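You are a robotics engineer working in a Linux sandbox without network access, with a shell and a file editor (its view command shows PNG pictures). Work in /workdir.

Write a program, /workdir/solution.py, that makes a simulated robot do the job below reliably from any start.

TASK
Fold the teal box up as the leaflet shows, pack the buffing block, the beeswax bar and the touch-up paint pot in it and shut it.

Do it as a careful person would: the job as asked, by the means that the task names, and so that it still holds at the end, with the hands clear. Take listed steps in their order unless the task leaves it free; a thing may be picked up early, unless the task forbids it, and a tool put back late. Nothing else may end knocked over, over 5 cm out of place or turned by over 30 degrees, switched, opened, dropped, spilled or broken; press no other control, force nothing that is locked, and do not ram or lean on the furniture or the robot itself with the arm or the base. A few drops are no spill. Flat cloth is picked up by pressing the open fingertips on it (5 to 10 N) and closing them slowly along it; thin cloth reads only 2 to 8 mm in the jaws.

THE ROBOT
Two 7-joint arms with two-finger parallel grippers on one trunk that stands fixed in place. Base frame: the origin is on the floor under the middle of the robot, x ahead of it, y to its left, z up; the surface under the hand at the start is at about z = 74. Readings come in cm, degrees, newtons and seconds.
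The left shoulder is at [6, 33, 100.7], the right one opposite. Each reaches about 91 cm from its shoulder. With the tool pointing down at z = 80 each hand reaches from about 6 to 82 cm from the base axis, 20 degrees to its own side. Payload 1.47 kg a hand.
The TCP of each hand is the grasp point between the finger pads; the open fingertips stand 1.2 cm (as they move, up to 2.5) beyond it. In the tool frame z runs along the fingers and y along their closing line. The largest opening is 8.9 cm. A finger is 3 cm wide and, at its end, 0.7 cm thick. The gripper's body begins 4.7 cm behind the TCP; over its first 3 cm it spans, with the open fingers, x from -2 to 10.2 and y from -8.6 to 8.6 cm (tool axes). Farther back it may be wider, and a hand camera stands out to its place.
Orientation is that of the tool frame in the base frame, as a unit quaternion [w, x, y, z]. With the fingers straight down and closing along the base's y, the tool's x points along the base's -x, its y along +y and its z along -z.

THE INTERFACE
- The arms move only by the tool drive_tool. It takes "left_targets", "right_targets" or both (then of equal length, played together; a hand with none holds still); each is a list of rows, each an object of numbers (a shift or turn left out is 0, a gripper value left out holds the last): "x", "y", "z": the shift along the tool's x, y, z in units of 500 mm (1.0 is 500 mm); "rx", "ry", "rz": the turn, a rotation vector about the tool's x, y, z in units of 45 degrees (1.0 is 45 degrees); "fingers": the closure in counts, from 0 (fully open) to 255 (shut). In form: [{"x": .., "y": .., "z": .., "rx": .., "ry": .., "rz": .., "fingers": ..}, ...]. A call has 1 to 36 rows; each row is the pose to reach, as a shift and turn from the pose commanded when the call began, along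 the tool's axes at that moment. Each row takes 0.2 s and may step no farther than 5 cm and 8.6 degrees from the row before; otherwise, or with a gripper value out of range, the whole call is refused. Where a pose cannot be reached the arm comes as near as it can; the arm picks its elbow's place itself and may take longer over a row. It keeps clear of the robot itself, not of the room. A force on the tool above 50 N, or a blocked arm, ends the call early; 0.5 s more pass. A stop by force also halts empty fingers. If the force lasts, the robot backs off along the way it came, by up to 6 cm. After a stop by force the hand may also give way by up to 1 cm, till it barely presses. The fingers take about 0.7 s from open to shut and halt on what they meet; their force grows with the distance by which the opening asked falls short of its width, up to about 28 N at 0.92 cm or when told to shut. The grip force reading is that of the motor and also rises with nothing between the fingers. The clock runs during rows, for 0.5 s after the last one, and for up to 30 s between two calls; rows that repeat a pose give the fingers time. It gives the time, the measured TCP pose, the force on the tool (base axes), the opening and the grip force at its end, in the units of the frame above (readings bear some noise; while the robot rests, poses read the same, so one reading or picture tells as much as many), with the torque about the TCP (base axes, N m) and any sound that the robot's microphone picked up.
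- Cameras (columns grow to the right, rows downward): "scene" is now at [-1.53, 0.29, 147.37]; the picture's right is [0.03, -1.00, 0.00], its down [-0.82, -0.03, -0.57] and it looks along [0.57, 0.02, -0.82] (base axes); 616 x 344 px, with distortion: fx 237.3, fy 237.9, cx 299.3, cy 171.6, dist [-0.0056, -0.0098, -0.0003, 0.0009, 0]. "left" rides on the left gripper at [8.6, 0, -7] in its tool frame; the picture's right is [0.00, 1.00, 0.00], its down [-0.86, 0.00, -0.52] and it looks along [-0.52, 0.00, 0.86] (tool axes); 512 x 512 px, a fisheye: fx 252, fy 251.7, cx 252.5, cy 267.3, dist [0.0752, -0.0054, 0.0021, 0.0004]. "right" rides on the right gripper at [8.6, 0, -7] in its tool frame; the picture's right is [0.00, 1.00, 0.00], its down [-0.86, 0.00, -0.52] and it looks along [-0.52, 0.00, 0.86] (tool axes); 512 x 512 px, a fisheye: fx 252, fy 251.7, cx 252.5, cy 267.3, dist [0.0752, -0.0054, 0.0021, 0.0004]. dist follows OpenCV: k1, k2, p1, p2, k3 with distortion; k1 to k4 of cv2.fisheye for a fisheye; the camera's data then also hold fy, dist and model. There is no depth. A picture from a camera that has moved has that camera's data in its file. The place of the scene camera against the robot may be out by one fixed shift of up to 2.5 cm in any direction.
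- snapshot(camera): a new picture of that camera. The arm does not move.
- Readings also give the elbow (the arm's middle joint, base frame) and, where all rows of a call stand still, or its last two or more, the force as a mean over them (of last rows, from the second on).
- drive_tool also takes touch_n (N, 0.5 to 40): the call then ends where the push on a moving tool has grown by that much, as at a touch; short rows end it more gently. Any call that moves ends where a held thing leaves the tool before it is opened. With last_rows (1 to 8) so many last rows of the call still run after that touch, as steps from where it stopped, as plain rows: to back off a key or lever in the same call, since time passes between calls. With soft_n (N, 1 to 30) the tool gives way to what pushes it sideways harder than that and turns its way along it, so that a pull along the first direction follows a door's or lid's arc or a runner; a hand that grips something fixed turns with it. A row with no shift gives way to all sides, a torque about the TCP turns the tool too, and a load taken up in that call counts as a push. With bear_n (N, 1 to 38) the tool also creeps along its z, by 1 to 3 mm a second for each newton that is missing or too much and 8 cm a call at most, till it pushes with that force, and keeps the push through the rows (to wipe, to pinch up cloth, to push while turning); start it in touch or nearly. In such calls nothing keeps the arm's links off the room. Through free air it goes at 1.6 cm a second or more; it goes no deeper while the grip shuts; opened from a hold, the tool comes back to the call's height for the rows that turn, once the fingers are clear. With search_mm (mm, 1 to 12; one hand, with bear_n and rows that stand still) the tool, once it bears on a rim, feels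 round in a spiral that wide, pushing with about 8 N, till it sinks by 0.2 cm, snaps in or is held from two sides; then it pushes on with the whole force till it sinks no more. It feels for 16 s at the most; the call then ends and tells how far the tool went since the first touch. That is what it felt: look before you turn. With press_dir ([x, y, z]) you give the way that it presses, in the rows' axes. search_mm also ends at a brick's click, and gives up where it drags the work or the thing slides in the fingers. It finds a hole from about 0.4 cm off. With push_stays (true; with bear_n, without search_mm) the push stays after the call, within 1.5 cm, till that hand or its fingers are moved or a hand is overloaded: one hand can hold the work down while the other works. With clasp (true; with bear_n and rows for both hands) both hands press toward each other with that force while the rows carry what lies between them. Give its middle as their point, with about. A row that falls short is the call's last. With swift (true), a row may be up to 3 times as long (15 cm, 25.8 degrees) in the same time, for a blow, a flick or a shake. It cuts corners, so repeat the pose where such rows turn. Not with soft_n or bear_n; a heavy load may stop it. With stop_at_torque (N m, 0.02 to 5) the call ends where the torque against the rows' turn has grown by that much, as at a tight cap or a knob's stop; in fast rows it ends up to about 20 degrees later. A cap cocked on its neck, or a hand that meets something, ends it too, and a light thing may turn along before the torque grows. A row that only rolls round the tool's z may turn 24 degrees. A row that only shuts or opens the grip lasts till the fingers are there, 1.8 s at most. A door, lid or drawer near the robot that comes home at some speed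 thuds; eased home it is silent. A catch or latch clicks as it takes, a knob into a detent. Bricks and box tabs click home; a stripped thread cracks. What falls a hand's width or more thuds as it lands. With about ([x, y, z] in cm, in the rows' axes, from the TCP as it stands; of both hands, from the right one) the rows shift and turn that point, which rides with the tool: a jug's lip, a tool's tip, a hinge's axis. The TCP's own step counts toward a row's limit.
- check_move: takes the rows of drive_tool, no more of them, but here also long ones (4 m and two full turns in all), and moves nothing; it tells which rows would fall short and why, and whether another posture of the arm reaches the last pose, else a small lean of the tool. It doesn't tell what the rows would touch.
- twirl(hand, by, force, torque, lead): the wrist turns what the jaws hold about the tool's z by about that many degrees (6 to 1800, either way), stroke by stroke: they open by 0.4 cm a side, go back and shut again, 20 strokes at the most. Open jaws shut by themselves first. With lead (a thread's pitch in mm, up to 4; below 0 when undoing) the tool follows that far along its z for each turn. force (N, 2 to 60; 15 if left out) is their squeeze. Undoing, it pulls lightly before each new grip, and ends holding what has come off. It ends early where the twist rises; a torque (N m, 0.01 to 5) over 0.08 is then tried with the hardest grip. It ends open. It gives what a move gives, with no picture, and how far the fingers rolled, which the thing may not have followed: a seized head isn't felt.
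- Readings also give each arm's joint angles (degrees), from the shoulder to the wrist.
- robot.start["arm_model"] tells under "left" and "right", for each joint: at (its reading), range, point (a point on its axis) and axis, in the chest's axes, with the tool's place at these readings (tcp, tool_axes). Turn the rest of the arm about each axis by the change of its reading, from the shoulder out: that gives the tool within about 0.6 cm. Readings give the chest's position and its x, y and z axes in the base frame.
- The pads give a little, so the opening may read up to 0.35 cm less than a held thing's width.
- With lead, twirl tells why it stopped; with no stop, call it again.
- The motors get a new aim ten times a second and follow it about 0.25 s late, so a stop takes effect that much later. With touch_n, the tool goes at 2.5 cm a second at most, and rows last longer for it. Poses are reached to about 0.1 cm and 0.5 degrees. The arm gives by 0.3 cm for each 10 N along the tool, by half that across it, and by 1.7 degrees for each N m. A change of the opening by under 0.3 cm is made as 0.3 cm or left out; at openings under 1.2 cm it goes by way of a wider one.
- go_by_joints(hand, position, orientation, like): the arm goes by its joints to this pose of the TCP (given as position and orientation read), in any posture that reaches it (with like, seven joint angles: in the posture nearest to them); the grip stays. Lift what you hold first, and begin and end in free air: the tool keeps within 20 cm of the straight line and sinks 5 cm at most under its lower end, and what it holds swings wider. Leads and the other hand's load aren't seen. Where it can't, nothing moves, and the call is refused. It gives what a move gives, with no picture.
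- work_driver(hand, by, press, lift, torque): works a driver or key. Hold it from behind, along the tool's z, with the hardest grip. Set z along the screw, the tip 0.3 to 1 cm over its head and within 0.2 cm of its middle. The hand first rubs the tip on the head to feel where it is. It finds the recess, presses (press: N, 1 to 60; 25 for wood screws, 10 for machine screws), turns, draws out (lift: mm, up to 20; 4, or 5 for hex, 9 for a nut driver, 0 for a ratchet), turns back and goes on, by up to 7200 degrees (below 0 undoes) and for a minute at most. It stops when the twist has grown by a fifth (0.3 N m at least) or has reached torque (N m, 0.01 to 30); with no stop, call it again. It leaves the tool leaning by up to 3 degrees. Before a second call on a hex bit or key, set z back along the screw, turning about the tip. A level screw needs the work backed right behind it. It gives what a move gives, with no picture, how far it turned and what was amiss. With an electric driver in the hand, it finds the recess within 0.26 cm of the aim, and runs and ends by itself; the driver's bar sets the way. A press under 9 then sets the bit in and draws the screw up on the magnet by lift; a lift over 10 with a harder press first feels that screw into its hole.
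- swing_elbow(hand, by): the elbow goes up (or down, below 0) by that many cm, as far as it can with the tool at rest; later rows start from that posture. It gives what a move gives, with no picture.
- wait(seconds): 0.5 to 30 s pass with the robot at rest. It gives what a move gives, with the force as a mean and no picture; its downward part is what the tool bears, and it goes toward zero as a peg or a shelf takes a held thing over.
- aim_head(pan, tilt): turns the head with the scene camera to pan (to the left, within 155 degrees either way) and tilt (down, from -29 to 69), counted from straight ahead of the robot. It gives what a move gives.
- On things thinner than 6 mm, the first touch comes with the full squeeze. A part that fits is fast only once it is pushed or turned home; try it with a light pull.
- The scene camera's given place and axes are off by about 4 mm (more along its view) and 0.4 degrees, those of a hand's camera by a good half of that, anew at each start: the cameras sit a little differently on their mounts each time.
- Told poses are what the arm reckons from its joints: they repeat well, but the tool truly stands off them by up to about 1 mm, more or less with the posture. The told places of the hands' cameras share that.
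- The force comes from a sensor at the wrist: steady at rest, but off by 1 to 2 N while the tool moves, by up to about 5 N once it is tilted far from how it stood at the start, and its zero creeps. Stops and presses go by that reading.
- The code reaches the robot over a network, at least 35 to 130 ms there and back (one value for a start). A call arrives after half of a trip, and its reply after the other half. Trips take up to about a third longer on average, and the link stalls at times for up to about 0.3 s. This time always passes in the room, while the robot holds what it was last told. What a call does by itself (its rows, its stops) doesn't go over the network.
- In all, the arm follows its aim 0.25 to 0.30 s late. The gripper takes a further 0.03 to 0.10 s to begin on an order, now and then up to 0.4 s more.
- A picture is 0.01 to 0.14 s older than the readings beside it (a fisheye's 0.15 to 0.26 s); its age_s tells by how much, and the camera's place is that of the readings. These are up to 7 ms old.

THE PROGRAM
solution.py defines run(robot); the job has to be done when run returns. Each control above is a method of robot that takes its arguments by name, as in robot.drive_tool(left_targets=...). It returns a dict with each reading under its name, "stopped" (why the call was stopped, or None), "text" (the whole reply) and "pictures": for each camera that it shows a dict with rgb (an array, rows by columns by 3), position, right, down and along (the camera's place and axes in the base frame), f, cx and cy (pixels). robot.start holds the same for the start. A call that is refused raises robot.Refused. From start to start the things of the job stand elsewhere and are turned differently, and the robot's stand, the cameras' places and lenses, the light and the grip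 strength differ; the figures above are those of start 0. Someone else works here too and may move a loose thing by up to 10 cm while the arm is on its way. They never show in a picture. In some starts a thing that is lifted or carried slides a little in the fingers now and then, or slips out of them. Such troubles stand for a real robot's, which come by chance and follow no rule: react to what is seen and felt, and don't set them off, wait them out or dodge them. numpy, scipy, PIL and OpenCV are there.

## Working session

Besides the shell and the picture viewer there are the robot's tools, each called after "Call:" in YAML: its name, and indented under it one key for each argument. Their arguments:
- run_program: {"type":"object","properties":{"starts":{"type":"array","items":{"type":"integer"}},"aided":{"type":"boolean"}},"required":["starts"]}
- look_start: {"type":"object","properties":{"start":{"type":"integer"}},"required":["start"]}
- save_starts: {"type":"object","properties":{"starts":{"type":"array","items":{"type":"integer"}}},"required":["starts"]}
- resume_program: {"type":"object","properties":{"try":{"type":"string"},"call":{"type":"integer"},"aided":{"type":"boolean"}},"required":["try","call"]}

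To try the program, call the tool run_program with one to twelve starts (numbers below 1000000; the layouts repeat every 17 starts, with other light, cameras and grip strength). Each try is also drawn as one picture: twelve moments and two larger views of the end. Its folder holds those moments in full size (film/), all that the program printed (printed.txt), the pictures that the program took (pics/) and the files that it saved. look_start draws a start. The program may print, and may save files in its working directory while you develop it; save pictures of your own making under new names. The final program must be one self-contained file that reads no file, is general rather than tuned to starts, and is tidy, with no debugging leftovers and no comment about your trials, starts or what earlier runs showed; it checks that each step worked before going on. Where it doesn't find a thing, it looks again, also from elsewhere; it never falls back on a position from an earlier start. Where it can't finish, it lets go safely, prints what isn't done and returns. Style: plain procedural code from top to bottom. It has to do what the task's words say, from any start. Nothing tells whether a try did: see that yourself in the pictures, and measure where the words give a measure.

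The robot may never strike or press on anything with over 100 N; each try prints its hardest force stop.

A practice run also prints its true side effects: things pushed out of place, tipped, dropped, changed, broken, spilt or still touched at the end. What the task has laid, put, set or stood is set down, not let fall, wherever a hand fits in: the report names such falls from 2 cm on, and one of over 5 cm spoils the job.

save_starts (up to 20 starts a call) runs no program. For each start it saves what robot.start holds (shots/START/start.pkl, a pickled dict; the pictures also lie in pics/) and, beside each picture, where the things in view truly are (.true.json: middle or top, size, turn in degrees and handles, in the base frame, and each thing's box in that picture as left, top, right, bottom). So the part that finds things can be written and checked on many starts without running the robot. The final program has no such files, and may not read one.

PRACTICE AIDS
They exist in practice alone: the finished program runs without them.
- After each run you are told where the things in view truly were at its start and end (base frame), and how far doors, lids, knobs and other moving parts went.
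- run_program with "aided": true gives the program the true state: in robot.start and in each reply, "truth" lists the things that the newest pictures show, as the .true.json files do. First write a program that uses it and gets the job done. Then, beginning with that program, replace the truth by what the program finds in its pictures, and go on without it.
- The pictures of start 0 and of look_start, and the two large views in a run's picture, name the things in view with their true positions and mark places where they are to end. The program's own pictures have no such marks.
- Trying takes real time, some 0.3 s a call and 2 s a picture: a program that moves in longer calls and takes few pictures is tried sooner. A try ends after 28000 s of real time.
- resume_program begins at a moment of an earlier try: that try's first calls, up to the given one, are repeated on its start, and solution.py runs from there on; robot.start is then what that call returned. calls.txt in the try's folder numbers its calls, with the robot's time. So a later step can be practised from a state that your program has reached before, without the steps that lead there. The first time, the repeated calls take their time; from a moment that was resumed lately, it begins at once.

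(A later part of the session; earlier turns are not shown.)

```bash
cd /workdir; cat src/c_see* src/c_goods* src/c_look* src/d_place*
```

```text
# ---------------------------------------------------------------- seeing

def blank_panels():
    """All panels: parent, crease point, crease axis, points round the outline and their outward normals."""
    panels = {}
    for name, (parent, crease, outward, outline) in HALF_BLANK.items():
        for hand in HANDS if '*' in name else ['right']:
            mirror = np.array([SIDE[hand], 1, 0])
            corners = np.array([(x, y, 0) for x, y in outline])
            if '*' not in name:
                corners = np.vstack([corners, corners[::-1] * [-1, 1, 0]])
            points, normals = [], []
            for a, b in zip(corners, np.roll(corners, -1, axis=0)):
                length = np.linalg.norm(b - a)
                for k, share in enumerate(np.linspace(0, 1, int(length / 0.8) + 2, endpoint=False)):
                    points.append(a + share * (b - a))
                    normals.append(np.cross(b - a, [0, 0, 1]) / length * (k > 0))
            panels[name.replace('*', hand)] = (
                parent and parent.replace('*', hand), np.array([*crease, 0]) * mirror,
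                np.cross(np.array([*outward, 0]) * mirror, [0, 0, 1]), points * mirror, normals * mirror)
    return panels


PANELS = blank_panels()


def folded_panels(place, folds):
    """Each panel's rotation and shift from the flat blank into the base frame."""
    frames = {None: (turn([0, 0, place[2]]), to_base([0, 0, CARD / 2], place))}
    for name, (parent, crease, axis, _, _) in PANELS.items():
        rotation, shift = frames[parent]
        if folds[name]:
            bend = turn(axis * folds[name])
            rotation, shift = rotation @ bend, shift + rotation @ (crease - bend @ crease)
        frames[name] = rotation, shift
    return frames


def make_view(hand, picture):
    """A hand camera's picture, balanced on the gripper's white body, with its teal and its wood marked."""
    rgb = cv2.GaussianBlur(picture['rgb'].astype(np.float32), (0, 0), 0.8)
    white = np.median(rgb[-45:-15, 190:320].reshape(-1, 3), axis=0)
    rgb *= white.mean() / white
    cyan = (rgb[..., 1] + rgb[..., 2]) / 2 - rgb[..., 0]
    hue = cyan / (rgb.sum(axis=2) + 30)
    return dict(picture, hand=hand, rgb=rgb, cyan=cyan, teal=hue > 0.08, wood=hue < -0.04)


def camera(view, mounts=None):
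    """The camera's place and its axes (as columns), corrected for how it sits on its mount."""
    mount = (mounts or now['mounts'])[view['hand']]
    axes = np.column_stack([view['right'], view['down'], view['along']])
    return view['position'] + axes @ mount[:3], axes @ turn(mount[3:])


def project(view, points, mounts=None):
    place, axes = camera(view, mounts)
    seen = (points - place) @ axes
    radius = np.hypot(seen[..., 0], seen[..., 1]) + 1e-9
    angle = np.arctan2(radius, seen[..., 2])
    angle *= np.polyval([*view['dist'][3::-1], 1], angle ** 2)
    return seen[..., :2] * (angle / radius)[..., None] * [view['f'], view['fy']] + [view['cx'], view['cy']]


def sample(image, pixels):
    pixels = pixels.astype(np.float32)
    return cv2.remap(image.astype(np.float32), pixels[..., 0], pixels[..., 1], cv2.INTER_LINEAR)


def faces(view, frames):
    """The outline of the face that each panel shows to the camera."""
    outlines = []
    for name, panel in PANELS.items():
        rotation, shift = frames[name]
        facing = np.sign((view['position'] - shift) @ rotation[:, 2])
        outlines.append((panel[3] + [0, 0, facing * CARD / 2]) @ rotation.T + shift)
    return outlines


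def silhouette(view, frames):
    mask = np.zeros(view['teal'].shape, np.uint8)
    outlines = faces(view, frames)
    pixels = np.round(project(view, np.vstack(outlines)) * 8).astype(np.int32)
    for polygon in np.split(pixels, np.cumsum([len(outline) for outline in outlines])[:-1]):
        cv2.fillPoly(mask, [polygon], 1, shift=3)
    return mask > 0


def agreement(views, place, folds):
    """Teal pixels less wood pixels that the box would cover."""
    frames = folded_panels(place, folds)
    masks = [silhouette(view, frames) for view in views]
    return sum(np.count_nonzero(mask & view['teal']) - np.count_nonzero(mask & view['wood'])
               for mask, view in zip(masks, views))


def climb(views, place):
    """Shift and turn the box from a rough place until it covers the most teal."""
    best = agreement(views, place, now['folds'])
    for step in (3, 1.5, 0.7):
        moved = True
        while moved:
            moved = False
            for change in np.vstack([np.diag([1, 1, 4]), np.diag([-1, -1, -4])]) * step:
                score = agreement(views, place + change, now['folds'])
                if score > best:
                    best, place, moved = score, place + change, True
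    return best, place


def table_map(view, image, height=0.0):
    """An image laid onto a level plane, in half-centimetre cells, and the cells' x and y."""
    x, y = np.meshgrid(np.arange(10, 100, 0.5), np.arange(-50, 70, 0.5), indexing='ij')
    return sample(image, project(view, np.dstack([x, y, np.full_like(x, now['table'] + height)]))), x, y


def search_box(views):
    """Find the box anywhere on the table, starting from the largest teal patch."""
    teal = False
    for view in views:
        seen, x, y = table_map(view, view['teal'])
        teal = teal | (seen > 0.5)
    count, labels, stats, _ = cv2.connectedComponentsWithStats(teal.astype(np.uint8))
    if count < 2 or stats[1:, cv2.CC_STAT_AREA].max() < 500:
        raise Trouble('the box is not in view')
    patch = labels == 1 + stats[1:, cv2.CC_STAT_AREA].argmax()
    places = [np.array([x[patch].mean() + 5 * sin(yaw), y[patch].mean() - 5 * cos(yaw), yaw])
              for yaw in range(-180, 180, 20)]
    places.sort(key=lambda place: -agreement(views, place, now['folds']))
    now['box'] = max((climb(views, place) for place in places[:5]), key=lambda found: found[0])[1]


def match_edges(view, reach):
    """For the model's silhouette points: which lie near a teal-to-wood edge, that edge's pixels and normals,
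    and the share of the points in sight that found one."""
    frames = folded_panels(now['box'], now['folds'])
    points = np.vstack(faces(view, frames))
    outward = np.vstack([panel[4] @ frames[name][0].T for name, panel in PANELS.items()])
    along = np.vstack([np.cross([0, 0, 1], panel[4]) @ frames[name][0].T for name, panel in PANELS.items()])
    pixels = project(view, points)
    normals = (project(view, points + 0.1 * along) - pixels)[:, ::-1] * [1, -1]
    normals *= np.sign(np.sum(normals * (project(view, points + 0.1 * outward) - pixels), axis=1))[:, None]
    normals /= np.linalg.norm(normals, axis=1)[:, None] + 1e-9
    offsets = np.arange(-reach - 3, reach + 3.1, 0.5)
    lines = pixels[:, None] + normals[:, None] * offsets[:, None]
    covered, teal, wood, cyan = (sample(image, lines) for image in
                                 (silhouette(view, frames), view['teal'], view['wood'], view['cyan']))
    middle = len(offsets) // 2
    on_rim = (covered[:, middle + 5:middle + 14].max(axis=1) < 0.5) & (covered[:, middle - 5] > 0.5)
    step = (cyan[:, 3:-9] - cyan[:, 9:-3]) * (teal[:, :-12] > 0.5) * (wood[:, 12:] > 0.5)
    weight = np.maximum(step - 0.7 * step.max(axis=1)[:, None], 0) * (
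        np.abs(np.arange(step.shape[1]) - step.argmax(axis=1)[:, None]) < 5)
    found = on_rim & (step.max(axis=1) > 0)
    in_sight = on_rim & ((wood[:, middle - 5] > 0.5) | (teal[:, middle + 5] > 0.5) | found)
    offset = (weight[found] @ offsets[6:-6]) / weight[found].sum(axis=1)
    return found, pixels[found] + normals[found] * offset[:, None], normals[found], in_sight


def fit_box(views, loose=(), mounts=False):
    """Fit the box's place, the loose creases and, if asked, the cameras' mounts to the edges seen.
    Gives the share of the outline in sight that fits."""
    first = np.concatenate([now['box'], [now['folds'][name] for name in loose],
                            *(now['mounts'][hand] for hand in HANDS if mounts)])
    spread = np.array([2, 2, 8] + [2] * len(loose) + [0.05, 0.05, 0.05, 0.06, 0.06, 0.06] * 2 * mounts)

    def unpack(values):
        return (values[:3], dict(now['folds'], **dict(zip(loose, values[3:]))),
                dict(zip(HANDS, values[-12:].reshape(2, 6))) if mounts else now['mounts'])

    def errors(values):
        place, folds, mounted = unpack(values)
        frames = folded_panels(place, folds)
        return np.concatenate([(values - first) / spread * 0.5] + [
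            np.sum((project(view, np.vstack(faces(view, frames))[found], mounted) - pixels) * normals, axis=1)
            for view, (found, pixels, normals, _) in zip(views, matches)])

    values, old_mounts = first, now['mounts']
    for reach in (14, 8, 4, 4):
        matches = [match_edges(view, reach) for view in views]
        values = least_squares(errors, values, loss='soft_l1', f_scale=reach / 6, x_scale=spread, max_nfev=8).x
        now['box'], now['folds'], now['mounts'] = unpack(values)
    fitting = np.count_nonzero(np.abs(errors(values)[len(values):]) < 2.5)
    share = fitting / max(sum(match[3].sum() for match in matches), 40)
    if share < 0.8:
        now['mounts'] = old_mounts
    return share


def good_score(view, name, centre, size, cell, angles, height):
    """The best place for a good's top within size cm of centre: score, x, y and the way of its long side.
    The score is how much brighter than its surroundings the top is, all round."""
    length, width, _, _ = GOODS[name]
    span = np.arange(-size - 5, size + 5, cell)
    x, y = np.meshgrid(centre[0] + span, centre[1] + span, indexing='ij')
    pixels = project(view, np.dstack([x, y, np.full_like(x, now['table'] + height)]))
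    rgb = sample(view['rgb'], pixels)
    light = np.log(rgb[..., 0] + rgb[..., 1] + 20)
    yellow = (rgb[..., 0] - rgb[..., 2]) / (rgb.sum(axis=2) + 20)
    allowed = (np.hypot(x - centre[0], y - centre[1]) < size) & (pixels[..., 1] < 400)
    reach = np.arange(-int(5 / cell), int(5 / cell) + 1) * cell
    kx, ky = np.meshgrid(reach, reach, indexing='ij')
    best = (-1, 0, 0, 0)
    for angle in angles if length > width else [0]:
        u, v = kx * cos(angle) + ky * sin(angle), ky * cos(angle) - kx * sin(angle)
        if length > width:
            sides = [(s * u - length / 2, abs(v) < width / 2 - 0.2) for s in (-1, 1)]
            sides += [(s * v - width / 2, abs(u) < length / 2 - 0.2) for s in (-1, 1)]
        else:
            sides = [(np.hypot(u, v) - width / 2, part) for part in (u > abs(v), -u > abs(v), v > abs(u), -v > abs(u))]
        contrasts = []
        for outside, part in sides:
            inner, outer = (np.maximum(0.25 - abs(outside + shift), 0) * part for shift in (0.25, -0.25))
            contrasts.append(cv2.filter2D(light, -1, inner / inner.sum() - outer / outer.sum()))
        core = (abs(u) < length / 2 - 0.7) & (abs(v) < width / 2 - 0.7)
        is_white = cv2.filter2D(yellow, -1, core / core.sum()) < 0.065
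        score = (0.7 * np.min(contrasts, axis=0) + 0.3 * np.mean(contrasts, axis=0))
        score *= allowed & (is_white != (name == 'buffing block'))
        k = score.argmax()
        best = max(best, (score.flat[k], x.flat[k], y.flat[k], angle))
    return best


def spot_goods(view, centre, size, support):
    """The x, y and angle of each good that lies within size cm of centre, on a support of about that height."""
    candidates = []
    for name, (_, _, height, _) in GOODS.items():
        _, x, y, angle = good_score(view, name, centre, size + 3, 0.25, range(0, 180, 8), support + height)
        candidates.append((*good_score(view, name, (x, y), 1, 0.1, angle + np.arange(-8, 9, 1.5), support + height), name))
    found = {}
    for score, x, y, angle, name in sorted(candidates, reverse=True):
        if score > 0.22 and all(np.hypot(x - other[0], y - other[1]) > 2.8 for other in found.values()):
            found[name] = np.array([x, y, angle])
    return {name: place for name, place in found.items() if np.linalg.norm(place[:2] - centre) < size}
def take_view(hand):
    return make_view(hand, now['robot'].snapshot(camera=hand)['pictures'][hand])


def views_from(poses):
    move({hand: [pose] for hand, pose in poses.items()})
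    for hand, pose in poses.items():
        if abs(now['reply'][hand + '_joint angles'][2] - ELBOW_OUT[hand]) > 20:
            take_posture(hand, pose)
    pause(0.5)
    return [take_view(hand) for hand in poses]


def box_points():
    frames = folded_panels(now['box'], now['folds'])
    return np.vstack([panel[3] @ frames[name][0].T + frames[name][1] for name, panel in PANELS.items()])


def beside_box(shift, height):
    """Poses left and right of the box from which both cameras see all of it."""
    low, high = box_points().min(axis=0), box_points().max(axis=0)
    place = [*(low + high)[:2] / 2, -90]
    across = min((high[1] - low[1]) / 2, 15)
    return {hand: tip(across * SIDE[hand], shift, height, 90 - 90 * SIDE[hand], (12 * SIDE[hand], 0), place=place)
            for hand in HANDS}


def over_table(x=43):
    """Poses from which both cameras see the whole table."""
    z = now['table'] + 34
    return {'left': np.array([x, 26, z, 90, 0, 14, 0]), 'right': np.array([x, -16, z, -90, 0, -10, 0])}


def scan_creases(views, names):
    """Set each of these creases to the angle at which the box covers the most teal and the least wood."""
    for name in names:
        angles = np.arange(-18, 121, 6)
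        scores = [agreement(views, now['box'], dict(now['folds'], **{name: angle})) for angle in angles]
        now['folds'][name] = angles[np.argmax(scores - 2 * np.abs(angles - now['folds'][name]))]


def find_flat_blank(mounts=False):
    """Look at the table from above, from several places if need be, until the flat blank is found."""
    raise_hands(12)
    for x in (43, 33, 53):
        views = views_from(over_table(x))
        try:
            search_box(views)
        except Trouble:
            continue
        if fit_box(views, mounts=mounts) > 0.7:
            return views
    raise Trouble('the flat box is not to be seen')


def look(unknown=(), loose=(), guesses=({},), ahead=0):
    """Measure the box's place and the angles of some creases: unknown ones, and loose ones known roughly.
    Each guess is a set of angles that the creases may have come to."""
    height = max(box_points()[:, 2].max() - now['table'] + 4, 15)
    raise_hands(height - 1)
    guesses = [dict(now['folds'], **guess) for guess in guesses]
    for attempt, (shift, rise) in enumerate(((0, 0), (-6, 8), (4, 14))):
        views = views_from(beside_box(ahead + shift, height + rise))
        fits = []
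        for guess in guesses:
            now['folds'] = dict(guess)
            if attempt:
                search_box(views)
            fits.append((*climb(views, now['box']), now['folds']))
        _, now['box'], now['folds'] = max(fits, key=lambda fit: fit[0])
        for _ in range(2):
            now['box'] = climb(views, now['box'])[1]
            scan_creases(views, unknown)
            share = fit_box(views, [*unknown, *loose])
        if share > 0.7:
            return views
    raise Trouble('the box does not look as it should')


def calibrate():
    """Find how the hand cameras sit on their mounts, from more views of the flat blank with the wrists turned."""
    x, y, _ = to_base(MIDDLE)
    place = [min(x - 1, 50), min(y, 22), -90]
    views = []
    for out, heading, lean in (13, -90, 12), (12, 0, 10), (16, 90, 25):
        views += views_from({hand: tip(out * SIDE[hand], 0, 16, 90 + heading * SIDE[hand], (lean * SIDE[hand], 0),
                                       place=place) for hand in HANDS})
    fit_box(views, mounts=True)
# ---------------------------------------------------------------- laying the blank straight

WORK_YAW = -82


def measure_room(views):
    """Find the table's front edge, the foot of the leaflet, and how far the goods and their board reach left."""
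    table, paper = False, False
    for view in views:
        bright = view['rgb'].mean(axis=2)
        white = ~view['wood'] & ~view['teal'] & (bright > 0.85 * np.median(bright[view['wood']]))
        blank = silhouette(view, folded_panels(now['box'], now['folds'])).astype(np.uint8)
        white &= cv2.dilate(blank, np.ones((11, 11), np.uint8)) == 0
        white[420:] = False
        seen, x, y = table_map(view, view['wood'] | view['teal'])
        table, paper = table | (seen > 0.5), paper | (table_map(view, white)[0] > 0.5)
    now['edge'] = x[np.argmax(table[:, (y[0] > -25) & (y[0] < 55)].mean(axis=1) > 0.7), 0]
    paper = (paper & (x > now['edge'] + 40) & (y > -30)).astype(np.uint8)
    paper = cv2.morphologyEx(paper, cv2.MORPH_CLOSE, np.ones((5, 5), np.uint8))
    count, labels, stats, _ = cv2.connectedComponentsWithStats(paper)
    sheets = [k for k in range(1, count) if stats[k, cv2.CC_STAT_AREA] > 300]
    now['far'] = x[np.isin(labels, sheets)].min() if sheets else now['edge'] + 52
    now['right'] = max(now['goods'][name][1] for name in GOODS) + 8


def free_place(yaw):
    """Where the blank, turned so, lies clear of the leaflet and leaves a finger's room beside the board."""
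    outline = (np.vstack([panel[3] for panel in PANELS.values()]) - MIDDLE) @ turn([0, 0, yaw]).T
    middle = [min(max(now['edge'] + 21, 49), now['far'] - 2.5 - outline[:, 0].max()),
              max(17, now['right'] + 4.5 - outline[:, 1].min()), 0]
    return np.array([*(middle - turn([0, 0, yaw]) @ MIDDLE)[:2], yaw])


def feel_table():
    """Touch the blank's base to make sure of the table's height."""
    move({'left': [tip(0, 0, 12, 90 - now['box'][2]), tip(0, 0, 2, 90 - now['box'][2])]})
    if move({'left': [shifted('left', z=-4)]}, step=0.3, touch_n=3):
        raise Trouble('the table is not where it should be')
    error = felt_tip('left')[2] - CARD
    if abs(error) > 0.25:
        now['table'] += error


def drag_blank(way):
    """Slide the blank with a light press of both hands. The fingers slip a little, so they go farther."""
    def both(along, z):
        place = [*(now['box'][:2] + along * way), -90]
        return {hand: tip(7.5 * SIDE[hand], 0, z, 90 - 90 * SIDE[hand], place=place) for hand in HANDS}
    move({hand: [both(0, 12)[hand], both(0, 1)[hand]] for hand in HANDS})
    move({hand: [both(0, -0.08)[hand]] for hand in HANDS}, step=0.5)
    move({hand: [both(1.2, -0.08)[hand]] for hand in HANDS}, step=1.2)


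def turn_blank():
    """Hold the blank lightly between two fingers on opposite edges and carry it toward its working place."""
    start, wanted = now['box'], wrap(WORK_YAW - now['box'][2])
    choices = [(abs(np.clip(slant + wanted, -50, 50) - slant), way, slant)
               for way in (0, 90, 180, 270) for slant in [wrap(start[2] + way + 90)] if abs(slant) <= 52]
    _, way, slant = max(choices)
    total = np.clip(slant + wanted, -50, 50) - slant
    half, middle = (23.75, MIDDLE) if way % 180 else (13.45, [0, 2, 0])
    away = start - free_place(start[2])

    def finger(hand, share, clearance, z):
        place = free_place(start[2] + share * total) + away * max(1 - 2 * share, 0)
        x, y, _ = middle + SIDE[hand] * (half + 1.45 + clearance) * np.array([cos(way), sin(way), 0])
        return tip(x, y, z, way + 90 + 90 * SIDE[hand], place=place)
    move({hand: [finger(hand, 0, 1, z) for z in (12, 1)] for hand in HANDS})
    move({hand: [finger(hand, 0, 1, 0.02), finger(hand, 0, -0.22, 0.02)] for hand in HANDS}, step=0.4)
    move({hand: [finger(hand, share, -0.22, 0.02) for share in np.linspace(0.1, 1, 19)] for hand in HANDS}, step=1.5)
    move({hand: [finger(hand, 1, 1, z) for z in (0.02, 12)] for hand in HANDS}, step=2)


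def lay_blank_straight():
    """Bring the blank, with its lid away from the robot, to where both hands can work on it."""
    for _ in range(10):
        way = (free_place(now['box'][2]) - now['box'])[:2]
        if abs(wrap(WORK_YAW - now['box'][2])) < 5 and np.abs(way).max() < 1.5:
            return
        try:
            if way[0] < -1.5 or way[1] > 1.5:
                drag_blank(np.array([min(way[0], 0), max(way[1], -0.5 * way[0], 0)]))
            else:
                turn_blank()
        except Trouble as trouble:
            print('moving the blank:', trouble)
        find_flat_blank()
    raise Trouble('the blank could not be laid straight')
```

```bash
cd /workdir; cat src/e_fold* src/f_pack* src/g_run*; cat dev/mk2.py dev/wrap.py dev/last.sh
```

```text
# ---------------------------------------------------------------- folding

# Panels that are lifted by their edge: the hand that does it, a point of the crease, the way outward,
# the width, how hard the edge is squeezed, and the place and lean of the hand that holds the card down.
EDGES = {
    'left side': ('left', (-8.65, 0), 180, 4.8, 0.5, (4, 0), (12, 0)),
    'right side': ('right', (8.65, 0), 0, 4.8, 0.5, (-4, 0), (-12, 0)),
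    'front wall': ('right', (4.7, -7.4), 270, 10.3, 0.35, (0, 4.2), (0, 15)),
    'left wing': ('left', (-8.2, 20.3), 180, 4.0, 0.65, (4, 20.3), (12, 0)),
    'right wing': ('right', (8.2, 20.3), 0, 4.0, 0.65, (-4, 20.3), (-12, 0)),
    'flap': ('left', (0, 26.05), 90, 3.95, 0.8, (0, 16), (0, -22)),
}


def hold_beside(name):
    hand, _, way, _, _, spot, lean = EDGES[name]
    heading = {0: 180, 90: 0, 180: 0, 270: 90}[way]
    hold_down(OTHER[hand], *spot, heading, lean)


def at_crease(name, out, z):
    """The pose that puts the foot of the fingers' flat side so far out from a panel's crease, at height z."""
    _, (x, y), way, *_ = EDGES[name]
    return tip(x + (out + 1.45) * cos(way), y + (out + 1.45) * sin(way), z, 90 if way == 270 else way)


def lift_edge(name, top):
    """Press the fingers' flat side against a panel's edge, so that it sticks there, and swing it up."""
    hand, _, _, width, squeeze, *_ = EDGES[name]
    move({hand: [at_crease(name, width + 1, z) for z in (12, 2, 0.5, -0.15, -0.15)]})
    move({hand: [at_crease(name, width - 1.5 * squeeze, -0.15)]}, step=0.2)
    angles = np.array([5, 15, 25, 35, 45, top])
    radii = width - squeeze * np.array([1.85, 2.15, 2.15, 1.95, 1.45, 0.95])
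    move({hand: [at_crease(name, r * cos(angle), r * sin(angle)) for r, angle in zip(radii, angles)]}, step=0.35)


def overfold(name, top, seconds):
    """Bend a panel well past where it is to stay, since card springs back by about half."""
    hand, _, _, width, *_ = EDGES[name]
    radius = 0.7 * width

    def on_face(angle):
        return at_crease(name, radius * cos(angle) + 0.15 * sin(angle), 0.1 + radius * sin(angle) - 0.15 * cos(angle))
    hold_beside(name)
    if now['folds'][name] < 25:
        lift_edge(name, 58)
    else:
        move({hand: [at_crease(name, width + 0.5, z) for z in (12, 1)]})
        move({hand: [at_crease(name, width * cos(angle), width * sin(angle) - 1.4) for angle in (35, 45, 60)]}, step=0.7)
    angles = np.linspace(75, top, 8)
    move({hand: [on_face(angle) for angle in [*angles, top, top]]}, step=0.6)
    pause(seconds)
    move({hand: [on_face(angle) for angle in angles[::-1]] + [at_crease(name, width, 3)]}, step=1.5)


def crease(name, top, seconds, rest):
    """Fold a panel until it stays at about the rest angle by itself."""
    ears = [ear for ear, panel in PANELS.items() if panel[0] == name]
    for _ in range(5):
        try:
            overfold(name, top, seconds)
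            now['folds'].update({ear: -22 for ear in ears}, **{name: rest})
        except Trouble as trouble:
            print(f'folding the {name}:', trouble)
        look([name], ears)
        if now['folds'][name] > rest - 15:
            return
    raise Trouble(f'the {name} does not stay folded')


def fold_ear(hand, end, top):
    """Sweep the front (-1) or back (1) ear of that hand's side into the box, round its crease."""
    def on_ear(angle, z=1.35, clearance=0.0):
        behind = 1.45 * abs(cos(angle)) + 0.7 * abs(sin(angle)) + 0.15 + clearance
        return tip(SIDE[hand] * (8.65 - 3.6 * sin(angle) + behind * cos(angle)),
                   end * (7.07 + 3.6 * cos(angle) + behind * sin(angle)), z, 90 - 90 * SIDE[hand])
    move({hand: [on_ear(-30, 8, 1), on_ear(-30, 1.35, 1)]})
    move({hand: [on_ear(angle) for angle in [*np.linspace(-30, top, 14), top, top]]}, step=1)
    move({hand: [on_ear(angle) for angle in np.linspace(top, 55, 8)] + [on_ear(55, 8)]}, step=2)


def fold_ears(hand):
    """Fold both ears of one side in, and push that side upright again."""
    side, ears = f'{hand} side', {-1: f'{hand} front ear', 1: f'{hand} back ear'}
    for _ in range(4):
        try:
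            hold_beside(side)
            for end, ear in ears.items():
                if now['folds'][ear] < 55:
                    fold_ear(hand, end, 174 if end < 0 else 180)
                    now['folds'][ear] = 90
            move({hand: [at_crease(side, out, z) for out, z in ((2.4, 8), (2.4, 2.5), (0, 2.5), (0, 2.5), (2.4, 2.5))]})
        except Trouble as trouble:
            print(f'folding the {hand} ears:', trouble)
        look(ears.values(), [side], ahead=-6)
        if min(now['folds'][ear] for ear in ears.values()) >= 55:
            return
    raise Trouble(f'the {hand} ears do not stay folded')


def raise_front():
    for _ in range(8):
        try:
            hold_beside('front wall')
            lift_edge('front wall', 70)
            move({'right': [at_crease('front wall', 4.6, 11.5), at_crease('front wall', 11.5, 11.5)]})
            now['folds']['front wall'] = 26
        except Trouble as trouble:
            print('lifting the front wall:', trouble)
        look(['front wall'], ['wall top', 'inner wall'])
        if now['folds']['front wall'] > 17:
            return
    raise Trouble('the front wall does not come up')


def roll_front():
    """Push the front wall upright, and bend the inner wall over its top, with the shut fingers."""
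    def finger(y, z, lean):
        return tip(1.5, y, z, 0, (0, -lean))
    move({'right': [finger(-19.5, 12, 0), finger(-19.5, 2, 0)]})
    rise = [finger(-7.4 - 10.3 * cos(angle) + 2 * sin(lean) - 1.25 * cos(lean) + 0.4 * (angle == 90),
                   0.15 + 10.3 * sin(angle) - 2 * cos(lean) - 1.25 * sin(lean), lean)
            for angle, lean in ((25, 0), (35, 4), (45, 9), (60, 15), (75, 15), (90, 15))]
    over = [finger(-7.4 + 3.5 * sin(angle) - behind * cos(angle), 5.05 + 3.5 * cos(angle) + behind * sin(angle), 15)
            for angle in (20, 45, 70, 90, 105) for behind in [0.15 + 0.7 * abs(cos(angle + 15))]]
    move({'right': rise + over + [finger(-5, 7, 15), finger(-9, 11, 15)]}, step=0.8)


def pinch_front():
    """Reach over the front wall, draw the inner wall down and pinch both together. Tells whether they met."""
    def near_pad(y, z, lean, gap=4.4):
        return tip(1.5, y, z, 0, (0, -lean), gap, (0, gap / 2))
    move({'right': [near_pad(-18, 11, 10), near_pad(-18, 6.5, 10), near_pad(-15, 6.5, 20)]})
    move({'right': [near_pad(*point) for point in ((-13, 6, 25), (-11, 4.4, 31), (-9, 4.2, 31), (-7.6, 4.1, 30),
                                                  (-7.55, 3.5, 20), (-7.55, 2.5, 12), (-7.55, 1.6, 8))]}, step=0.5)
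    for z, lean, gap in ((1.0, 4, 3.7), (0.6, 2, 3.1), (0.15, 0, 3.1), (0.2, 0, 2.7), (0.25, 0, 2.3), (0.3, 0, 1.9),
                         (0.35, 0, 1.5), (0.4, 0, 1.1)):
        move({'right': [near_pad(-7.55, z, lean, gap)] * 3}, step=0.5)
    for z in (0.4, 1.0, 1.6, 0.6):
        move({'right': [np.array([*near_pad(-7.55, z, 0, 1)[:6], 0])] * 4}, step=0.3)
        met = opening('right') < 1.3
        if met:
            break
    move({'right': [near_pad(-9.06, 1, 0, 4)] * 4})
    move({'right': [near_pad(-9.06, 6.5, 8, 4), near_pad(-11, 10, 8, 4)]})
    return met


def press_wall_top(x):
    move({'right': [tip(x, -6.95, z, 0) for z in (12, 5.8)]})
    move({'right': [tip(x, -6.95, z, 0) for z in (4.2, 4.2, 5.8)]}, step=0.2)


def lock_front():
    """Roll the front wall over the ears and press its tabs home."""
    for _ in range(4):
        met = False
        try:
            hold_beside('front wall')
            roll_front()
            met = pinch_front()
        except Trouble as trouble:
            print('rolling the front wall:', trouble)
        now['folds'].update(zip(('front wall', 'wall top', 'inner wall'), (90, 85, 95) if met else (50, 55, 35)))
        look(['front wall'], [] if met else ['wall top', 'inner wall'])
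        if now['folds']['front wall'] > 78:
            break
    else:
        raise Trouble('the front wall does not stay up')
    now['folds'].update({name: 90 for name in PANELS if 'side' in name or 'front' in name})
    look()
    for x in (1.5, -4.7, 4.7):
        if now['clicks'] < 2:
            press_wall_top(x)
    if now['clicks'] < 2:
        print('the tabs were not both heard to click')


def grip_front(x=0.0, lean=0.0):
    """Take the front wall in the right hand."""
    move({'right': [tip(x, -7.07, z, 0, (lean, 0), 5) for z in (12, 8, 2.1)]})
    move({'right': [shifted('right', gap=0)] * 3})
    if not 0.6 < opening('right') < 1.4:
        raise Trouble('the front wall is not between the fingers')


def move_box(goal):
    """Slide and turn the box by its front wall to a place where the next step is within reach."""
    for _ in range(4):
        if np.all(np.abs(now['box'] - goal) < [2, 2, 6]):
            return
        try:
            move({'left': [np.array([goal[0], goal[1] + 35, now['table'] + 26, 90, 0, 0, 0])]})
            grip_front()
            move({'right': [tip(0, -7.07, 2, 0, place=place) for place in np.linspace(now['box'], goal, 12)]}, step=1)
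            now['box'] = np.array(goal, float)
        except Trouble as trouble:
            print('moving the box:', trouble)
        look()
    raise Trouble('the box could not be moved')


def behind_lid(y, z, lean):
    """The left hand's pose with the foot of its fingers' flat side at that point, behind the lid."""
    return tip(0, y, z, 90, (0, lean), spot=(-1.45, 0))


def under_lid_end(angle, lean):
    """Behind the lid's end, when lid and back wall stand at that angle."""
    return behind_lid(7.4 + 18.6 * cos(angle) - 3 * sin(lean), 18.6 * sin(angle) - 3 * cos(lean), lean)


def lift_lid_by_wing():
    """Swing the lid and the back wall up by the left wing, far enough to leave room for a finger beneath."""
    def on_wing(angle, gap=0.0, up=0.0):
        point = [0, 7.4, 0.15] + turn([angle, 0, 0]) @ [-8.1, 13.1, 1.1] + turn([angle - 20, 0, 0]) @ [0, 0, up]
        return np.array([*tip(*point, 90, (5, 20 - angle))[:6], gap])
    move({'left': [on_wing(0, 4, up) for up in (11, 5, 0)] + [on_wing(0)] * 3})
    move({'left': [on_wing(angle) for angle in (10, 25, 40, 55, 40, 30)]}, step=1.5)
    move({'left': [on_wing(30, 4)] * 3 + [on_wing(30, 4, 6)]})


def raise_back():
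    """Crease the back wall, so that it stands half upright with the lid."""
    for _ in range(4):
        try:
            grip_front(3, 25)
            if now['folds']['back wall'] < 12:
                lift_lid_by_wing()
            move({'left': [behind_lid(y, z, 0) for y, z in ((20, 22), (33, 20), (31, 3), (27, 3))]})
            path = [under_lid_end(angle, min(angle - 25, 20)) for angle in (25, 35, 45, 60, 75, 90, 100)]
            move({'left': path}, step=1)
            pause(3)
            move({'left': path[:0:-1] + [behind_lid(27, 9, 0), behind_lid(27, 22, 0)]}, step=2)
            now['folds'].update({'back wall': 42, 'lid': 7})
        except Trouble as trouble:
            print('raising the back wall:', trouble)
        look(['back wall'], ['lid', 'flap'])
        if now['folds']['back wall'] > 28:
            return
    raise Trouble('the back wall does not stay up')


def fold_box():
    for hand in HANDS:
        crease(f'{hand} side', 158, 30, 90)
    for hand in HANDS:
        fold_ears(hand)
    raise_front()
    lock_front()
    y = free_place(WORK_YAW)[1]
    move_box([35, y, WORK_YAW])
    for hand in HANDS:
        crease(f'{hand} wing', 185, 10, 97)
    move_box([max(40, now['edge'] + 11), y, 0])
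    crease('flap', 115, 0.5, 55)
    raise_back()


# ---------------------------------------------------------------- packing

TABLE = (0, 0, 0)


def view_over(x, y, z, heading):
    return views_from({'right': tip(x, y, z, heading, gap=8.87, place=TABLE)})[0]


def find_good(name):
    """Look for a good where it was last seen, else all over the table, and measure it from close above."""
    raise_hands(12)
    last = [(*now['goods'][name][:2], 14, 13)] if name in now['goods'] else []
    for x, y, z, size in last + [(45, -15, 30, 30), (55, -8, 24, 22), (35, -15, 24, 22)]:
        view = view_over(x, y, z, 0)
        for _ in range(3):
            place = spot_goods(view, (x, y), size, BOARD).get(name)
            if place is None:
                break
            now['goods'][name] = place
            if z < 15 and np.hypot(place[0] - x, place[1] - y) < 4:
                return place
            x, y, z, size = *place[:2], 14, 8
            view = view_over(x, y, z, 0)
    raise Trouble(f'the {name} is not to be seen')


def holds(name):
    return -0.6 < opening('right') - GOODS[name][1] < 0.4


def pick_up(name, attempt):
    """Feel for the surface on both sides of a good, and grip it just above."""
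    length, width, _, _ = GOODS[name]
    x, y, angle = find_good(name)
    heading = wrap(angle if length > width else 60 * attempt, 180)
    gap = width + (1.4 if attempt % 2 else 2.4)
    move({'right': [tip(x, y, z, heading, gap=gap, place=TABLE) for z in (9, 4)]})
    move({'right': [tip(x, y, -0.4, heading, gap=gap, place=TABLE)]}, step=0.4, touch_n=3)
    surface = felt_tip('right')[2]
    if surface > BOARD + 0.6:
        raise Trouble('a finger came down on something')
    grip = tip(x, y, max(surface, 0) + 0.3, heading, gap=width, place=TABLE)
    move({'right': [np.array([*grip[:6], gap])] * 2 + [np.array([*grip[:6], 0])] * 4})
    if not holds(name):
        raise Trouble('it is not between the fingers')


def free_slot(name):
    """The place in the box, nearest to the one planned, where a good and the fingers fit beside the others."""
    length, width, _, planned = GOODS[name]
    others = [((x, y), GOODS[other][:2], angle) for other, (x, y, angle) in now['packed'].items()]
    slots = [(x, y) for x in np.arange(length / 2 - 6.8, 6.81 - length / 2, 0.2)
             for y in np.arange(width / 2 - 4.5, 4.71 - width / 2, 0.2)]
    free = [slot for slot in slots if not any(
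        cv2.rotatedRectangleIntersection((slot, size, 0), other)[0]
        for other in others for size in ((length + 0.8, width + 0.8), (3.2, width + 2.4)))]
    return min(free or slots, key=lambda slot: np.linalg.norm(np.subtract(slot, planned)))


def set_down():
    """Lower what the right hand holds until it is borne, and let go."""
    move({'right': [shifted('right', z=-0.3 - felt_tip('right')[2])]}, step=0.4, touch_n=4)
    move({'right': [shifted('right', z=0.1, gap=min(opening('right') + 1, 8.87))] * 4})
    move({'right': [shifted('right', z=12 - felt_tip('right')[2])]}, step=3)


def carry_in(name):
    """Carry the good low over the table and the front wall, and set it down in the box."""
    x, y = free_slot(name)
    inside = np.abs(felt_tip('right')[:2]).max() < 12
    path = [shifted('right', z=(7 if inside else 4.6) - felt_tip('right')[2])]
    path += [tip(x, -13.5, z, 0) for z in (4.6, 7) if not inside] + [tip(x, y, 7, 0), tip(x, y, 3.5, 0)]
    for pose in path:
        move({'right': [pose]}, step=2.5)
        if not holds(name):
            raise Trouble('it slipped out of the fingers')
        now['goods'][name] = now['pose']['right'][[0, 1, 3]]
    set_down()


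def see_packed():
    """Note which goods lie in the box, and where."""
    view = look()[1]
    now['packed'] = {}
    for name, (x, y, angle) in spot_goods(view, now['box'][:2], 9, CARD).items():
        x, y, _ = to_box([x, y, 0])
        if abs(x) < 7 and abs(y) < 6:
            now['packed'][name] = x, y, angle - now['box'][2]


def pack_goods():
    for name in GOODS:
        for attempt in range(6):
            try:
                pick_up(name, attempt)
                carry_in(name)
            except Trouble as trouble:
                print(f'packing the {name}:', trouble)
            see_packed()
            if name in now['packed']:
                break
        else:
            raise Trouble(f'the {name} is not in the box')


# ---------------------------------------------------------------- shutting

def before_front(y, z, lean):
    """The right hand's pose with the back of its fingertips at that point, facing the box."""
    return tip(0, y, z, 0, (0, -lean), spot=(0, -0.7))


def lid_point(angle, along):
    """The y and z of the lid's outside, so far from its crease, when it is ajar by that angle."""
    return np.array([7.4 - along * cos(angle) + 0.15 * sin(angle), 4.95 + along * sin(angle) + 0.15 * cos(angle)])


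def astride_lid(angle, fold, along, up=0.0):
    """The right hand's pose with one fingertip on the lid and the other on the flap, so far from its crease."""
    far = lid_point(angle, 11)
    near = lid_point(angle, 13.95) + along * np.array([-cos(fold - angle), -sin(fold - angle)])
    y, z = far - near
    return tip(0, *((far + near) / 2 + [0, up]), 0, (0, -np.degrees(np.arctan2(z, y))), np.hypot(y, z))


def swing_lid_over():
    """The left hand pushes the lid up and over from behind, while the right one backs the front wall."""
    move({'right': [before_front(-10, 12, 30), before_front(-9, 3, 48), before_front(-7.6, 3, 48)]}, step=2)
    move({'left': [behind_lid(27, z, 0) for z in (22, 9)]})
    if now['folds']['lid'] < 30:
        move({'left': [under_lid_end(angle, 20 * (angle > 40)) for angle in (35, 45, 60, 75, 85)]}, step=1)
    else:
        move({'left': [behind_lid(13, 5.5, 20), behind_lid(7.9, 5.5, 20)]}, step=1)
    move({'left': [behind_lid(*lid_point(angle, along), 20) for angle, along in ((88, 4), (65, 4), (45, 4), (23, 4))]},
         step=0.5)


def tuck_flap():
    """The right hand takes the lid over, and pinches the flap in and down while the left one backs the box."""
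    move({'right': [before_front(-11, 4, 48), before_front(-13, 12, 20), astride_lid(23, 45, 3.6, 3)]}, step=2)
    move({'right': [astride_lid(21, 45, 3.6)]}, step=0.5)
    move({'left': [behind_lid(y, z, 6) for y, z in ((6, 9), (9.5, 8), (9.5, 4.1), (7.4, 4.1))]}, step=1)
    for stage in (22, 75, 3), (22, 97, 2.8), (22, 116, 2.8), (17, 120, 2.3), (12, 120, 1.7):
        move({'right': [astride_lid(*stage)] * 2}, step=0.3)
    for angle, gap, lean in (9, 3.1, 22), (7, 3.7, 12), (5, 4.4, 5), (2, 5.2, 5), (-1, 5.2, 5):
        move({'right': [tip(0, *lid_point(angle, 11), 0, (0, -lean), gap, (0, -gap / 2))] * 2}, step=0.3)
        if felt_force('right')[2] > 12:
            raise Trouble('the flap does not go in')
    move({'left': [shifted('left', y=2)], 'right': [shifted('right', z=3)]}, step=0.4)


def shut_box():
    shut = {'back wall': 88, 'lid': 91, 'flap': 88, 'left wing': 90, 'right wing': 90}
    sprung = dict(now['folds'], **{'back wall': 46, 'lid': 50, 'flap': 50})
    for _ in range(4):
        try:
            swing_lid_over()
            tuck_flap()
        except Trouble as trouble:
            print('shutting the lid:', trouble)
        look(loose=['back wall', 'lid', 'flap'], guesses=[shut, sprung, {}])
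        if now['folds']['back wall'] + now['folds']['lid'] > 172:
            return
    raise Trouble('the lid does not stay shut')
# ---------------------------------------------------------------- the job

def get_ready(robot):
    now.update(robot=robot, reply=robot.start, table=74.0, box=np.array([50.0, 15.0, -90.0]), clicks=0,
               goods={}, packed={}, folds={name: 0 for name in PANELS},
               mounts={hand: np.zeros(6) for hand in HANDS}, pose={hand: np.zeros(7) for hand in HANDS})
    now['pose'] = {hand: measured(hand) for hand in HANDS}


def survey():
    """Find the blank, the goods and the room there is to work in."""
    for hand, pose in over_table().items():
        take_posture(hand, pose)
    views = find_flat_blank(mounts=True)
    now['goods'] = spot_goods(views[1], (50, -17), 28, BOARD)
    for name in GOODS:
        if name not in now['goods']:
            find_good(name)
    measure_room(views)
    calibrate()
    feel_table()


def let_go():
    """Set down what may be held, and take the hands clear."""
    if any(holds(name) for name in GOODS) and now['pose']['right'][6] == 0:
        set_down()
    raise_hands(22)


def run(robot):
    get_ready(robot)
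    steps = [('find the things', survey), ('lay the blank straight', lay_blank_straight),
             ('fold the box', fold_box), ('pack the goods', pack_goods), ('shut the box', shut_box)]
    for k, (_, step) in enumerate(steps):
        try:
            step()
        except (Trouble, robot.Refused) as trouble:
            print(f'Stopped, because {trouble}. Not done:', ', '.join(what for what, _ in steps[k:]))
            break
    else:
        print('The box is folded, packed and shut.')
    try:
        let_go()
    except (Trouble, robot.Refused) as trouble:
        print('The hands could not be taken clear:', trouble)
#!/usr/bin/env python3
# usage: mk2.py [run@call] stage... ('+stage' = verbose; file.py = extra code)
import sys,glob,base64,os
os.chdir('/workdir'); a=sys.argv[1:]; state,call='',0
if '@' in a[0]:
    r,c=a.pop(0).split('@'); call=int(c); d=glob.glob(f'runs/{r}' if '_' in r else f'runs/{r}*')[0]
    state=base64.b64encode(open(f'{d}/state{c}.pkl','rb').read()).decode(); print(d,call)
ex=''.join(open(f).read() for f in a if f.endswith('.py')); a=[x for x in a if not x.endswith('.py')]
ALL=['survey()','lay_blank_straight()',"crease('left side',158,30,90)","crease('right side',158,30,90)","fold_ears('left')","fold_ears('right')",'raise_front()','lock_front()',"move_box([35,free_place(WORK_YAW)[1],WORK_YAW]);crease('left wing',185,10,97)","crease('right wing',185,10,97)","move_box([max(40,now['edge']+11),free_place(WORK_YAW)[1],0])","crease('flap',115,0.5,55)",'raise_back()','pack_goods()','shut_box()']
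import re
a=[y for x in a for m in [re.fullmatch(r'(\+?)(\d*):(\d*)',x)] for y in ([m[1]+s for s in ALL[int(m[2] or 0):int(m[3] or 99)]] if m else [x])]
src='\n'.join(open(f).read().rstrip('\n')+'\n\n' for f in sorted(glob.glob('src/*.py')))
open('solution.py','w').write(src+ex+f'\nSTATE={state!r}\nCALL={call}\nSTAGES={a!r}\n'+open('dev/wrap.py').read())
compile(open('solution.py').read(),'s','exec')

# ================= dev wrapper
import pickle, base64, time, traceback
from PIL import Image
np.set_printoptions(precision=2,suppress=True,linewidth=200)
D={'truth':{},'last':{}}
def print(*a):
    with open('log.txt','a') as f: f.write(' '.join(str(x) for x in a)+'\n')
SH={'left side':'LS','right side':'RS','left front ear':'LF','right front ear':'RF','left back ear':'LB','right back ear':'RB','front wall':'FW','wall top':'WT','inner wall':'IW','back wall':'BW','lid':'LID','left wing':'LW','right wing':'RW','flap':'FL'}
def note(r):
    for t in r.get('truth') or []:
        D['truth'][t['name'].replace('teal box ','').replace('lid wing','wing').replace('lid flap','flap')]=t
def extra(r):
    return ' | '.join(l for l in r['text'].split('\n') if 'as much as was asked' not in l and not l.startswith(('time','left_','right_','chest','head','left joints','right joints','stops so far')))
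def fmt(v,n=1): return '('+','.join(f'{x:.{n}f}' for x in v)+')'
class Proxy:
    def __init__(s,r): s.r=r; s.start=r.start; s.Refused=r.Refused
    def __getattr__(s,k):
        def call(**kw):
            r=getattr(s.r,k)(**kw); D['n']+=1; note(r)
            if 'right_elbow' in r: D['elbow']=min(D.get('elbow',0),r['right_elbow'][1])
            if k in('drive_tool','go_by_joints') and extra(r) and (D.get('verbose') or not('left the tool' in extra(r) and 'pinch_front' in str(traceback.extract_stack()))): print('   !',D['n'],extra(r).replace('the commanded pose is now the measured one','').replace(', approached as far as the arm can','').replace(' (1 is at the shoulder)','').replace('(the readings are from after the stop)','')[:230],fmt(r['left_wrist_force'],0),fmt(r['right_wrist_force'],0))
            if k=='snapshot': pickle.dump(({c:dict(p) for c,p in r['pictures'].items()},r.get('truth'),{a:b for a,b in now.items() if a not in('robot','reply')}),open(f'v{D["n"]:03d}.pkl','wb'))
            return r
        return call
def show(tag,*hs):
    T=D['truth']; L=D['last']; s=f'{D["n"]:3d} {tag:10s}'
    for k,v in SH.items():
        if k in T and abs(T[k]['now']-L.get(k,0))>1.9: s+=f' {v}={T[k]["now"]:.0f}'; L[k]=T[k]['now']
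    b=T.get('teal box')
    if b:
        d=to_box(b['centre']); e=wrap(b['yaw']-now['box'][2])
        if max(abs(d[0]),abs(d[1]),abs(e)/6,abs(d[2]-.15),b['tilt']/10)>.16: s+=f' off={fmt(d)},{e:.1f},t{b["tilt"]}'
    for h in hs: s+=f' {h[0]}:{fmt(felt_tip(h))}F{fmt(felt_force(h),0)}'+(f'o={opening(h)}' if opening(h)>0.05 else '')
    print(s)
def trace(name,before=None,after=None):
    f=globals()[name]
    def g(*a,**k):
        if before: before(*a,**k)
        r=f(*a,**k)
        if after: after(r,*a,**k)
        return r
    globals()[name]=g
def _fit(r,*a,**k): D['share']=r
trace('fit_box',after=_fit)
def _look(r,unknown=(),loose=(),*a,**k):
    T=D['truth']; show(f'look {D["share"]:.2f} '+' '.join(f'{SH[n]}~{now["folds"][n]:.0f}'+(f'/{T[n]["now"]:.0f}' if n in T else '') for n in [*unknown,*loose]))
trace('look',after=_look)
trace('find_flat_blank',after=lambda r,**k: show(f'found {D["share"]:.2f} {fmt(now["box"])}'))
def _move(r,paths,*a,**k):
    n=traceback.extract_stack()[-3].name
    if D.get('verbose') and n not in('raise_hands','views_from','hold_down'): show(n[:10],*(HANDS if D.get('both') else paths))
trace('hold_down',after=lambda r,h,*a,**k: D.get('verbose') and show('hold',h))
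trace('move',after=_move)
def _packed(r):
    T=D['truth']; print('   packed',' '.join(n[-3:]+fmt(p,0) for n,p in now['packed'].items()),'true',' '.join(n[-3:]+fmt(to_box(T[n]['centre']),0)+(f"t{T[n]['tilt']}" if T[n]['tilt'] else '') for n in GOODS if n in T))
trace('see_packed',after=_packed)
def _found(r,n):
    T=D['truth']; print(f'{D["n"]:3d} find {n}',fmt(r),'true',fmt([*T[n]['centre'],T[n]['yaw'],T[n]['tilt']]) if n in T else '')
trace('find_good',after=_found)
trace('calibrate',after=lambda r: show(f'calib {D["share"]:.2f} '+' '.join(fmt(m,2) for m in now['mounts'].values())))
trace('measure_room',after=lambda r,v: print('    room',now['edge'],now['far'],round(now['right'],1),{n[-3:]:fmt(p) for n,p in now['goods'].items()}))
trace('take_posture',before=lambda h,p: D.update(q=now['reply'][h+'_joint angles']),after=lambda r,h,p: D.get('post') and print('    posture',h,fmt(D['q'],0),fmt(now['reply'][h+'_joint angles'],0)))
def run(robot):
    D['n']=CALL; note(robot.start); robot=Proxy(robot); get_ready(robot)
    if STATE: now.update(pickle.loads(base64.b64decode(STATE)))
    try:
        for stage in STAGES:
            D['verbose']=stage[0]=='+'; stage=stage.lstrip('+'); t0=time.process_time()
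            exec(stage,globals())
            e=D.pop("elbow",0); print(f'== {D["n"]} {stage[:7]} {fmt(now["box"],0)}'+(f' elbow={e:.0f}' if e<-38 else ''))
            pickle.dump({k:v for k,v in now.items() if k not in('robot','reply')},open(f'state{D["n"]}.pkl','wb'))
    except Exception as e:
        print('FAILED',D['n'],repr(e),[f.name for f in traceback.extract_tb(e.__traceback__)][2:] if isinstance(e,Trouble) else traceback.format_exc()[-700:]); print([now['reply'][h+'_joint angles'] for h in HANDS])
#!/bin/bash
cd /workdir; for d in $(ls -d runs/*/ | sort -V | tail -${1:-1}); do echo "#### $d"; cat ${d}log.txt ${d}printed.txt 2>/dev/null | cut -c1-${2:-200}; done
```

```bash
cd /workdir; ls runs | tail -12; ls runs/072_start6 runs/072_start6/film | head -80; cat runs/072_start6/log.txt | cut -c1-250; tail -12 runs/072_start6/calls.txt | cut -c1-250; cat runs/072_start6/printed.txt
```

```text
068_start2
068_start3
069_start1
069_start2
069_start3
069_start4
070_start4
071_start3
072_start2
072_start5
072_start6
072_start7
runs/072_start6:
calls.txt
film
film.png
log.txt
pics
printed.txt
solution.py
state106.pkl
state121.pkl
state156.pkl
state184.pkl
state201.pkl
state211.pkl
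state228.pkl
state23.pkl
state243.pkl
state39.pkl
state55.pkl
state71.pkl
state89.pkl
v006.pkl
v007.pkl
v010.pkl
v011.pkl
v014.pkl
v015.pkl
v020.pkl
v021.pkl
v030.pkl
v031.pkl
v038.pkl
v039.pkl
v054.pkl
v055.pkl
v070.pkl
v071.pkl
v088.pkl
v089.pkl
v105.pkl
v106.pkl
v120.pkl
v121.pkl
v149.pkl
v150.pkl
v153.pkl
v154.pkl
v165.pkl
v166.pkl
v183.pkl
v184.pkl
v200.pkl
v201.pkl
v210.pkl
v211.pkl
v227.pkl
v228.pkl
v242.pkl
v243.pkl
v246.pkl
v261.pkl
v262.pkl

runs/072_start6/film:
00_0s.png
01_24s.png
02_50s.png
03_73s.png
04_119s.png
05_179s.png
06_214s.png
07_273s.png
08_320s.png
09_397s.png
10_467s.png
11_573s.png
  7 found 1.00 (45.9,11.6,-82.9)
    room 19.0 79.5 -8.6 {'bar': '(39.5,-18.6,81.0)', 'ock': '(47.1,-20.7,70.0)', 'pot': '(31.9,-16.6,0.0)'}
 21 calib 1.00 (-0.13,0.15,0.02,-0.15,0.11,0.21) (-0.06,0.06,-0.14,-0.10,-0.24,-0.00)
== 23 survey( (46,12,-83)
 31 found 1.00 (44.3,14.7,-85.7)
 39 found 1.00 (43.4,16.0,-86.9) off=(-0.2,-0.1,0.1),-0.1,t0
== 39 lay_bla (43,16,-87)
 55 look 1.00 LS~90/90 LF~-24/-25 LB~-23/-25 LS=90 LF=-25 LB=-25
== 55 crease( (43,16,-87)
 71 look 1.00 RS~91/91 RF~-28/-28 RB~-27/-28 RS=91 RF=-28 RB=-28
== 71 crease( (43,16,-86)
 89 look 1.00 LF~89/89 LB~92/91 LS~92/91 LF=89 LB=91
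== 89 fold_ea (44,16,-86)
106 look 0.99 RF~90/90 RB~94/91 RS~92/92 RF=90 RB=91
== 106 fold_ea (43,16,-86)
121 look 0.96 FW~21/22 WT~7/10 IW~6/0 FW=22 WT=10
== 121 raise_f (43,16,-86)
150 look 0.99 FW~88/90 FW=90 WT=79 IW=100
154 look 0.97 
   ! 156 heard: click, click (-0,0,-0) (-0,0,-0)
== 156 lock_fr (43,16,-86)
166 look 0.98  WT=84 IW=95
184 look 0.98 LW~105/103 LW=103
== 184 move_bo (35,16,-82)
201 look 0.98 RW~103/103 RW=103
== 201 crease( (35,16,-82)
211 look 0.98 
== 211 move_bo (40,16,-0)
228 look 0.96 FL~67/60 FL=60
== 228 crease( (40,16,-1)
243 look 0.98 BW~41/42 LID~9/8 FL~64/61 BW=42 LID=8 LW=94
== 243 raise_b (40,16,0)
246 find buffing block (47.4,-20.8,70.0) true (47.4,-20.8,75.9,70.0,0.0)
262 look 0.98 
   packed ock(-3,3,-1) true ock(-3,2,1) pot(-8,-33,2) bar(-0,-35,2)
   ! 263 the right forearm leant on something, up to 17 N | stopped in row 13 (right hand): the arm was blocked (forearm on something outside);  (-0,0,-0) (0,1,0)
packing the touch-up paint pot: a hand met something
   ! 264 the right forearm leant on something, up to 62 N | hardest press of base, trunk or arm so far: 61 N | stopped in row 2 (right hand): the arm was blocked (forearm on something outside);  (-0,0,-0) (0,1,0)
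FAILED 264 Trouble('a hand met something') ['pack_goods', 'g', 'see_packed', 'g', 'look', 'raise_hands', 'g', 'move']
[[-40.5, -26.0, 23.6, 137.1, 22.2, 72.6, 62.6], [41.7, -24.1, -5.5, 149.8, -1.8, 54.3, 47.3]]
253 555.3 s drive_tool
254 556.3 s drive_tool
255 559.0 s drive_tool
256 560.4 s drive_tool
257 561.8 s drive_tool
258 563.0 s drive_tool
259 566.2 s drive_tool
260 567.3 s wait
261 567.3 s snapshot
262 567.4 s snapshot
263 571.2 s drive_tool
264 573.0 s drive_tool
```

Call:
look_start:
  start: 6

```text
time: 0.0
left_position: [38.06, 9.05, 106.63]
left_orientation: [-0.001, -0.001, 1.0, -0.003]
left_wrist_force: [0.0, 0.0, 0.0]
left_moment: [0.0, 0.0, 0.0]
left_opening: 8.88
left_gripper_force: 0.1
left_joint angles: [42.7, -15.5, -5.3, 116.6, -1.2, 78.7, -142.0]
left_elbow: [4.29, 35.32, 130.29]
right_position: [50.66, -30.96, 101.54]
right_orientation: [0.001, 0.0, 1.0, 0.0]
right_wrist_force: [0.0, 0.0, 0.0]
right_moment: [0.0, 0.0, 0.0]
right_opening: 8.88
right_gripper_force: 0.1
right_joint angles: [-92.6, -45.2, 71.5, 112.4, 42.4, 86.5, 148.8]
right_elbow: [11.9, -13.62, 122.51]
chest position: [-0.01, -0.0, 100.71]
chest axes: [[1.0, 0.0, 0.0], [0.0, 1.0, 0.0], [0.0, 0.0, 1.0]]
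head pan, tilt: [-0.5, 59.4]
pictures: runs/073_start6/pics/000_scene.png, runs/073_start6/pics/000_right.png, runs/073_start6/pics/000_left.png
```

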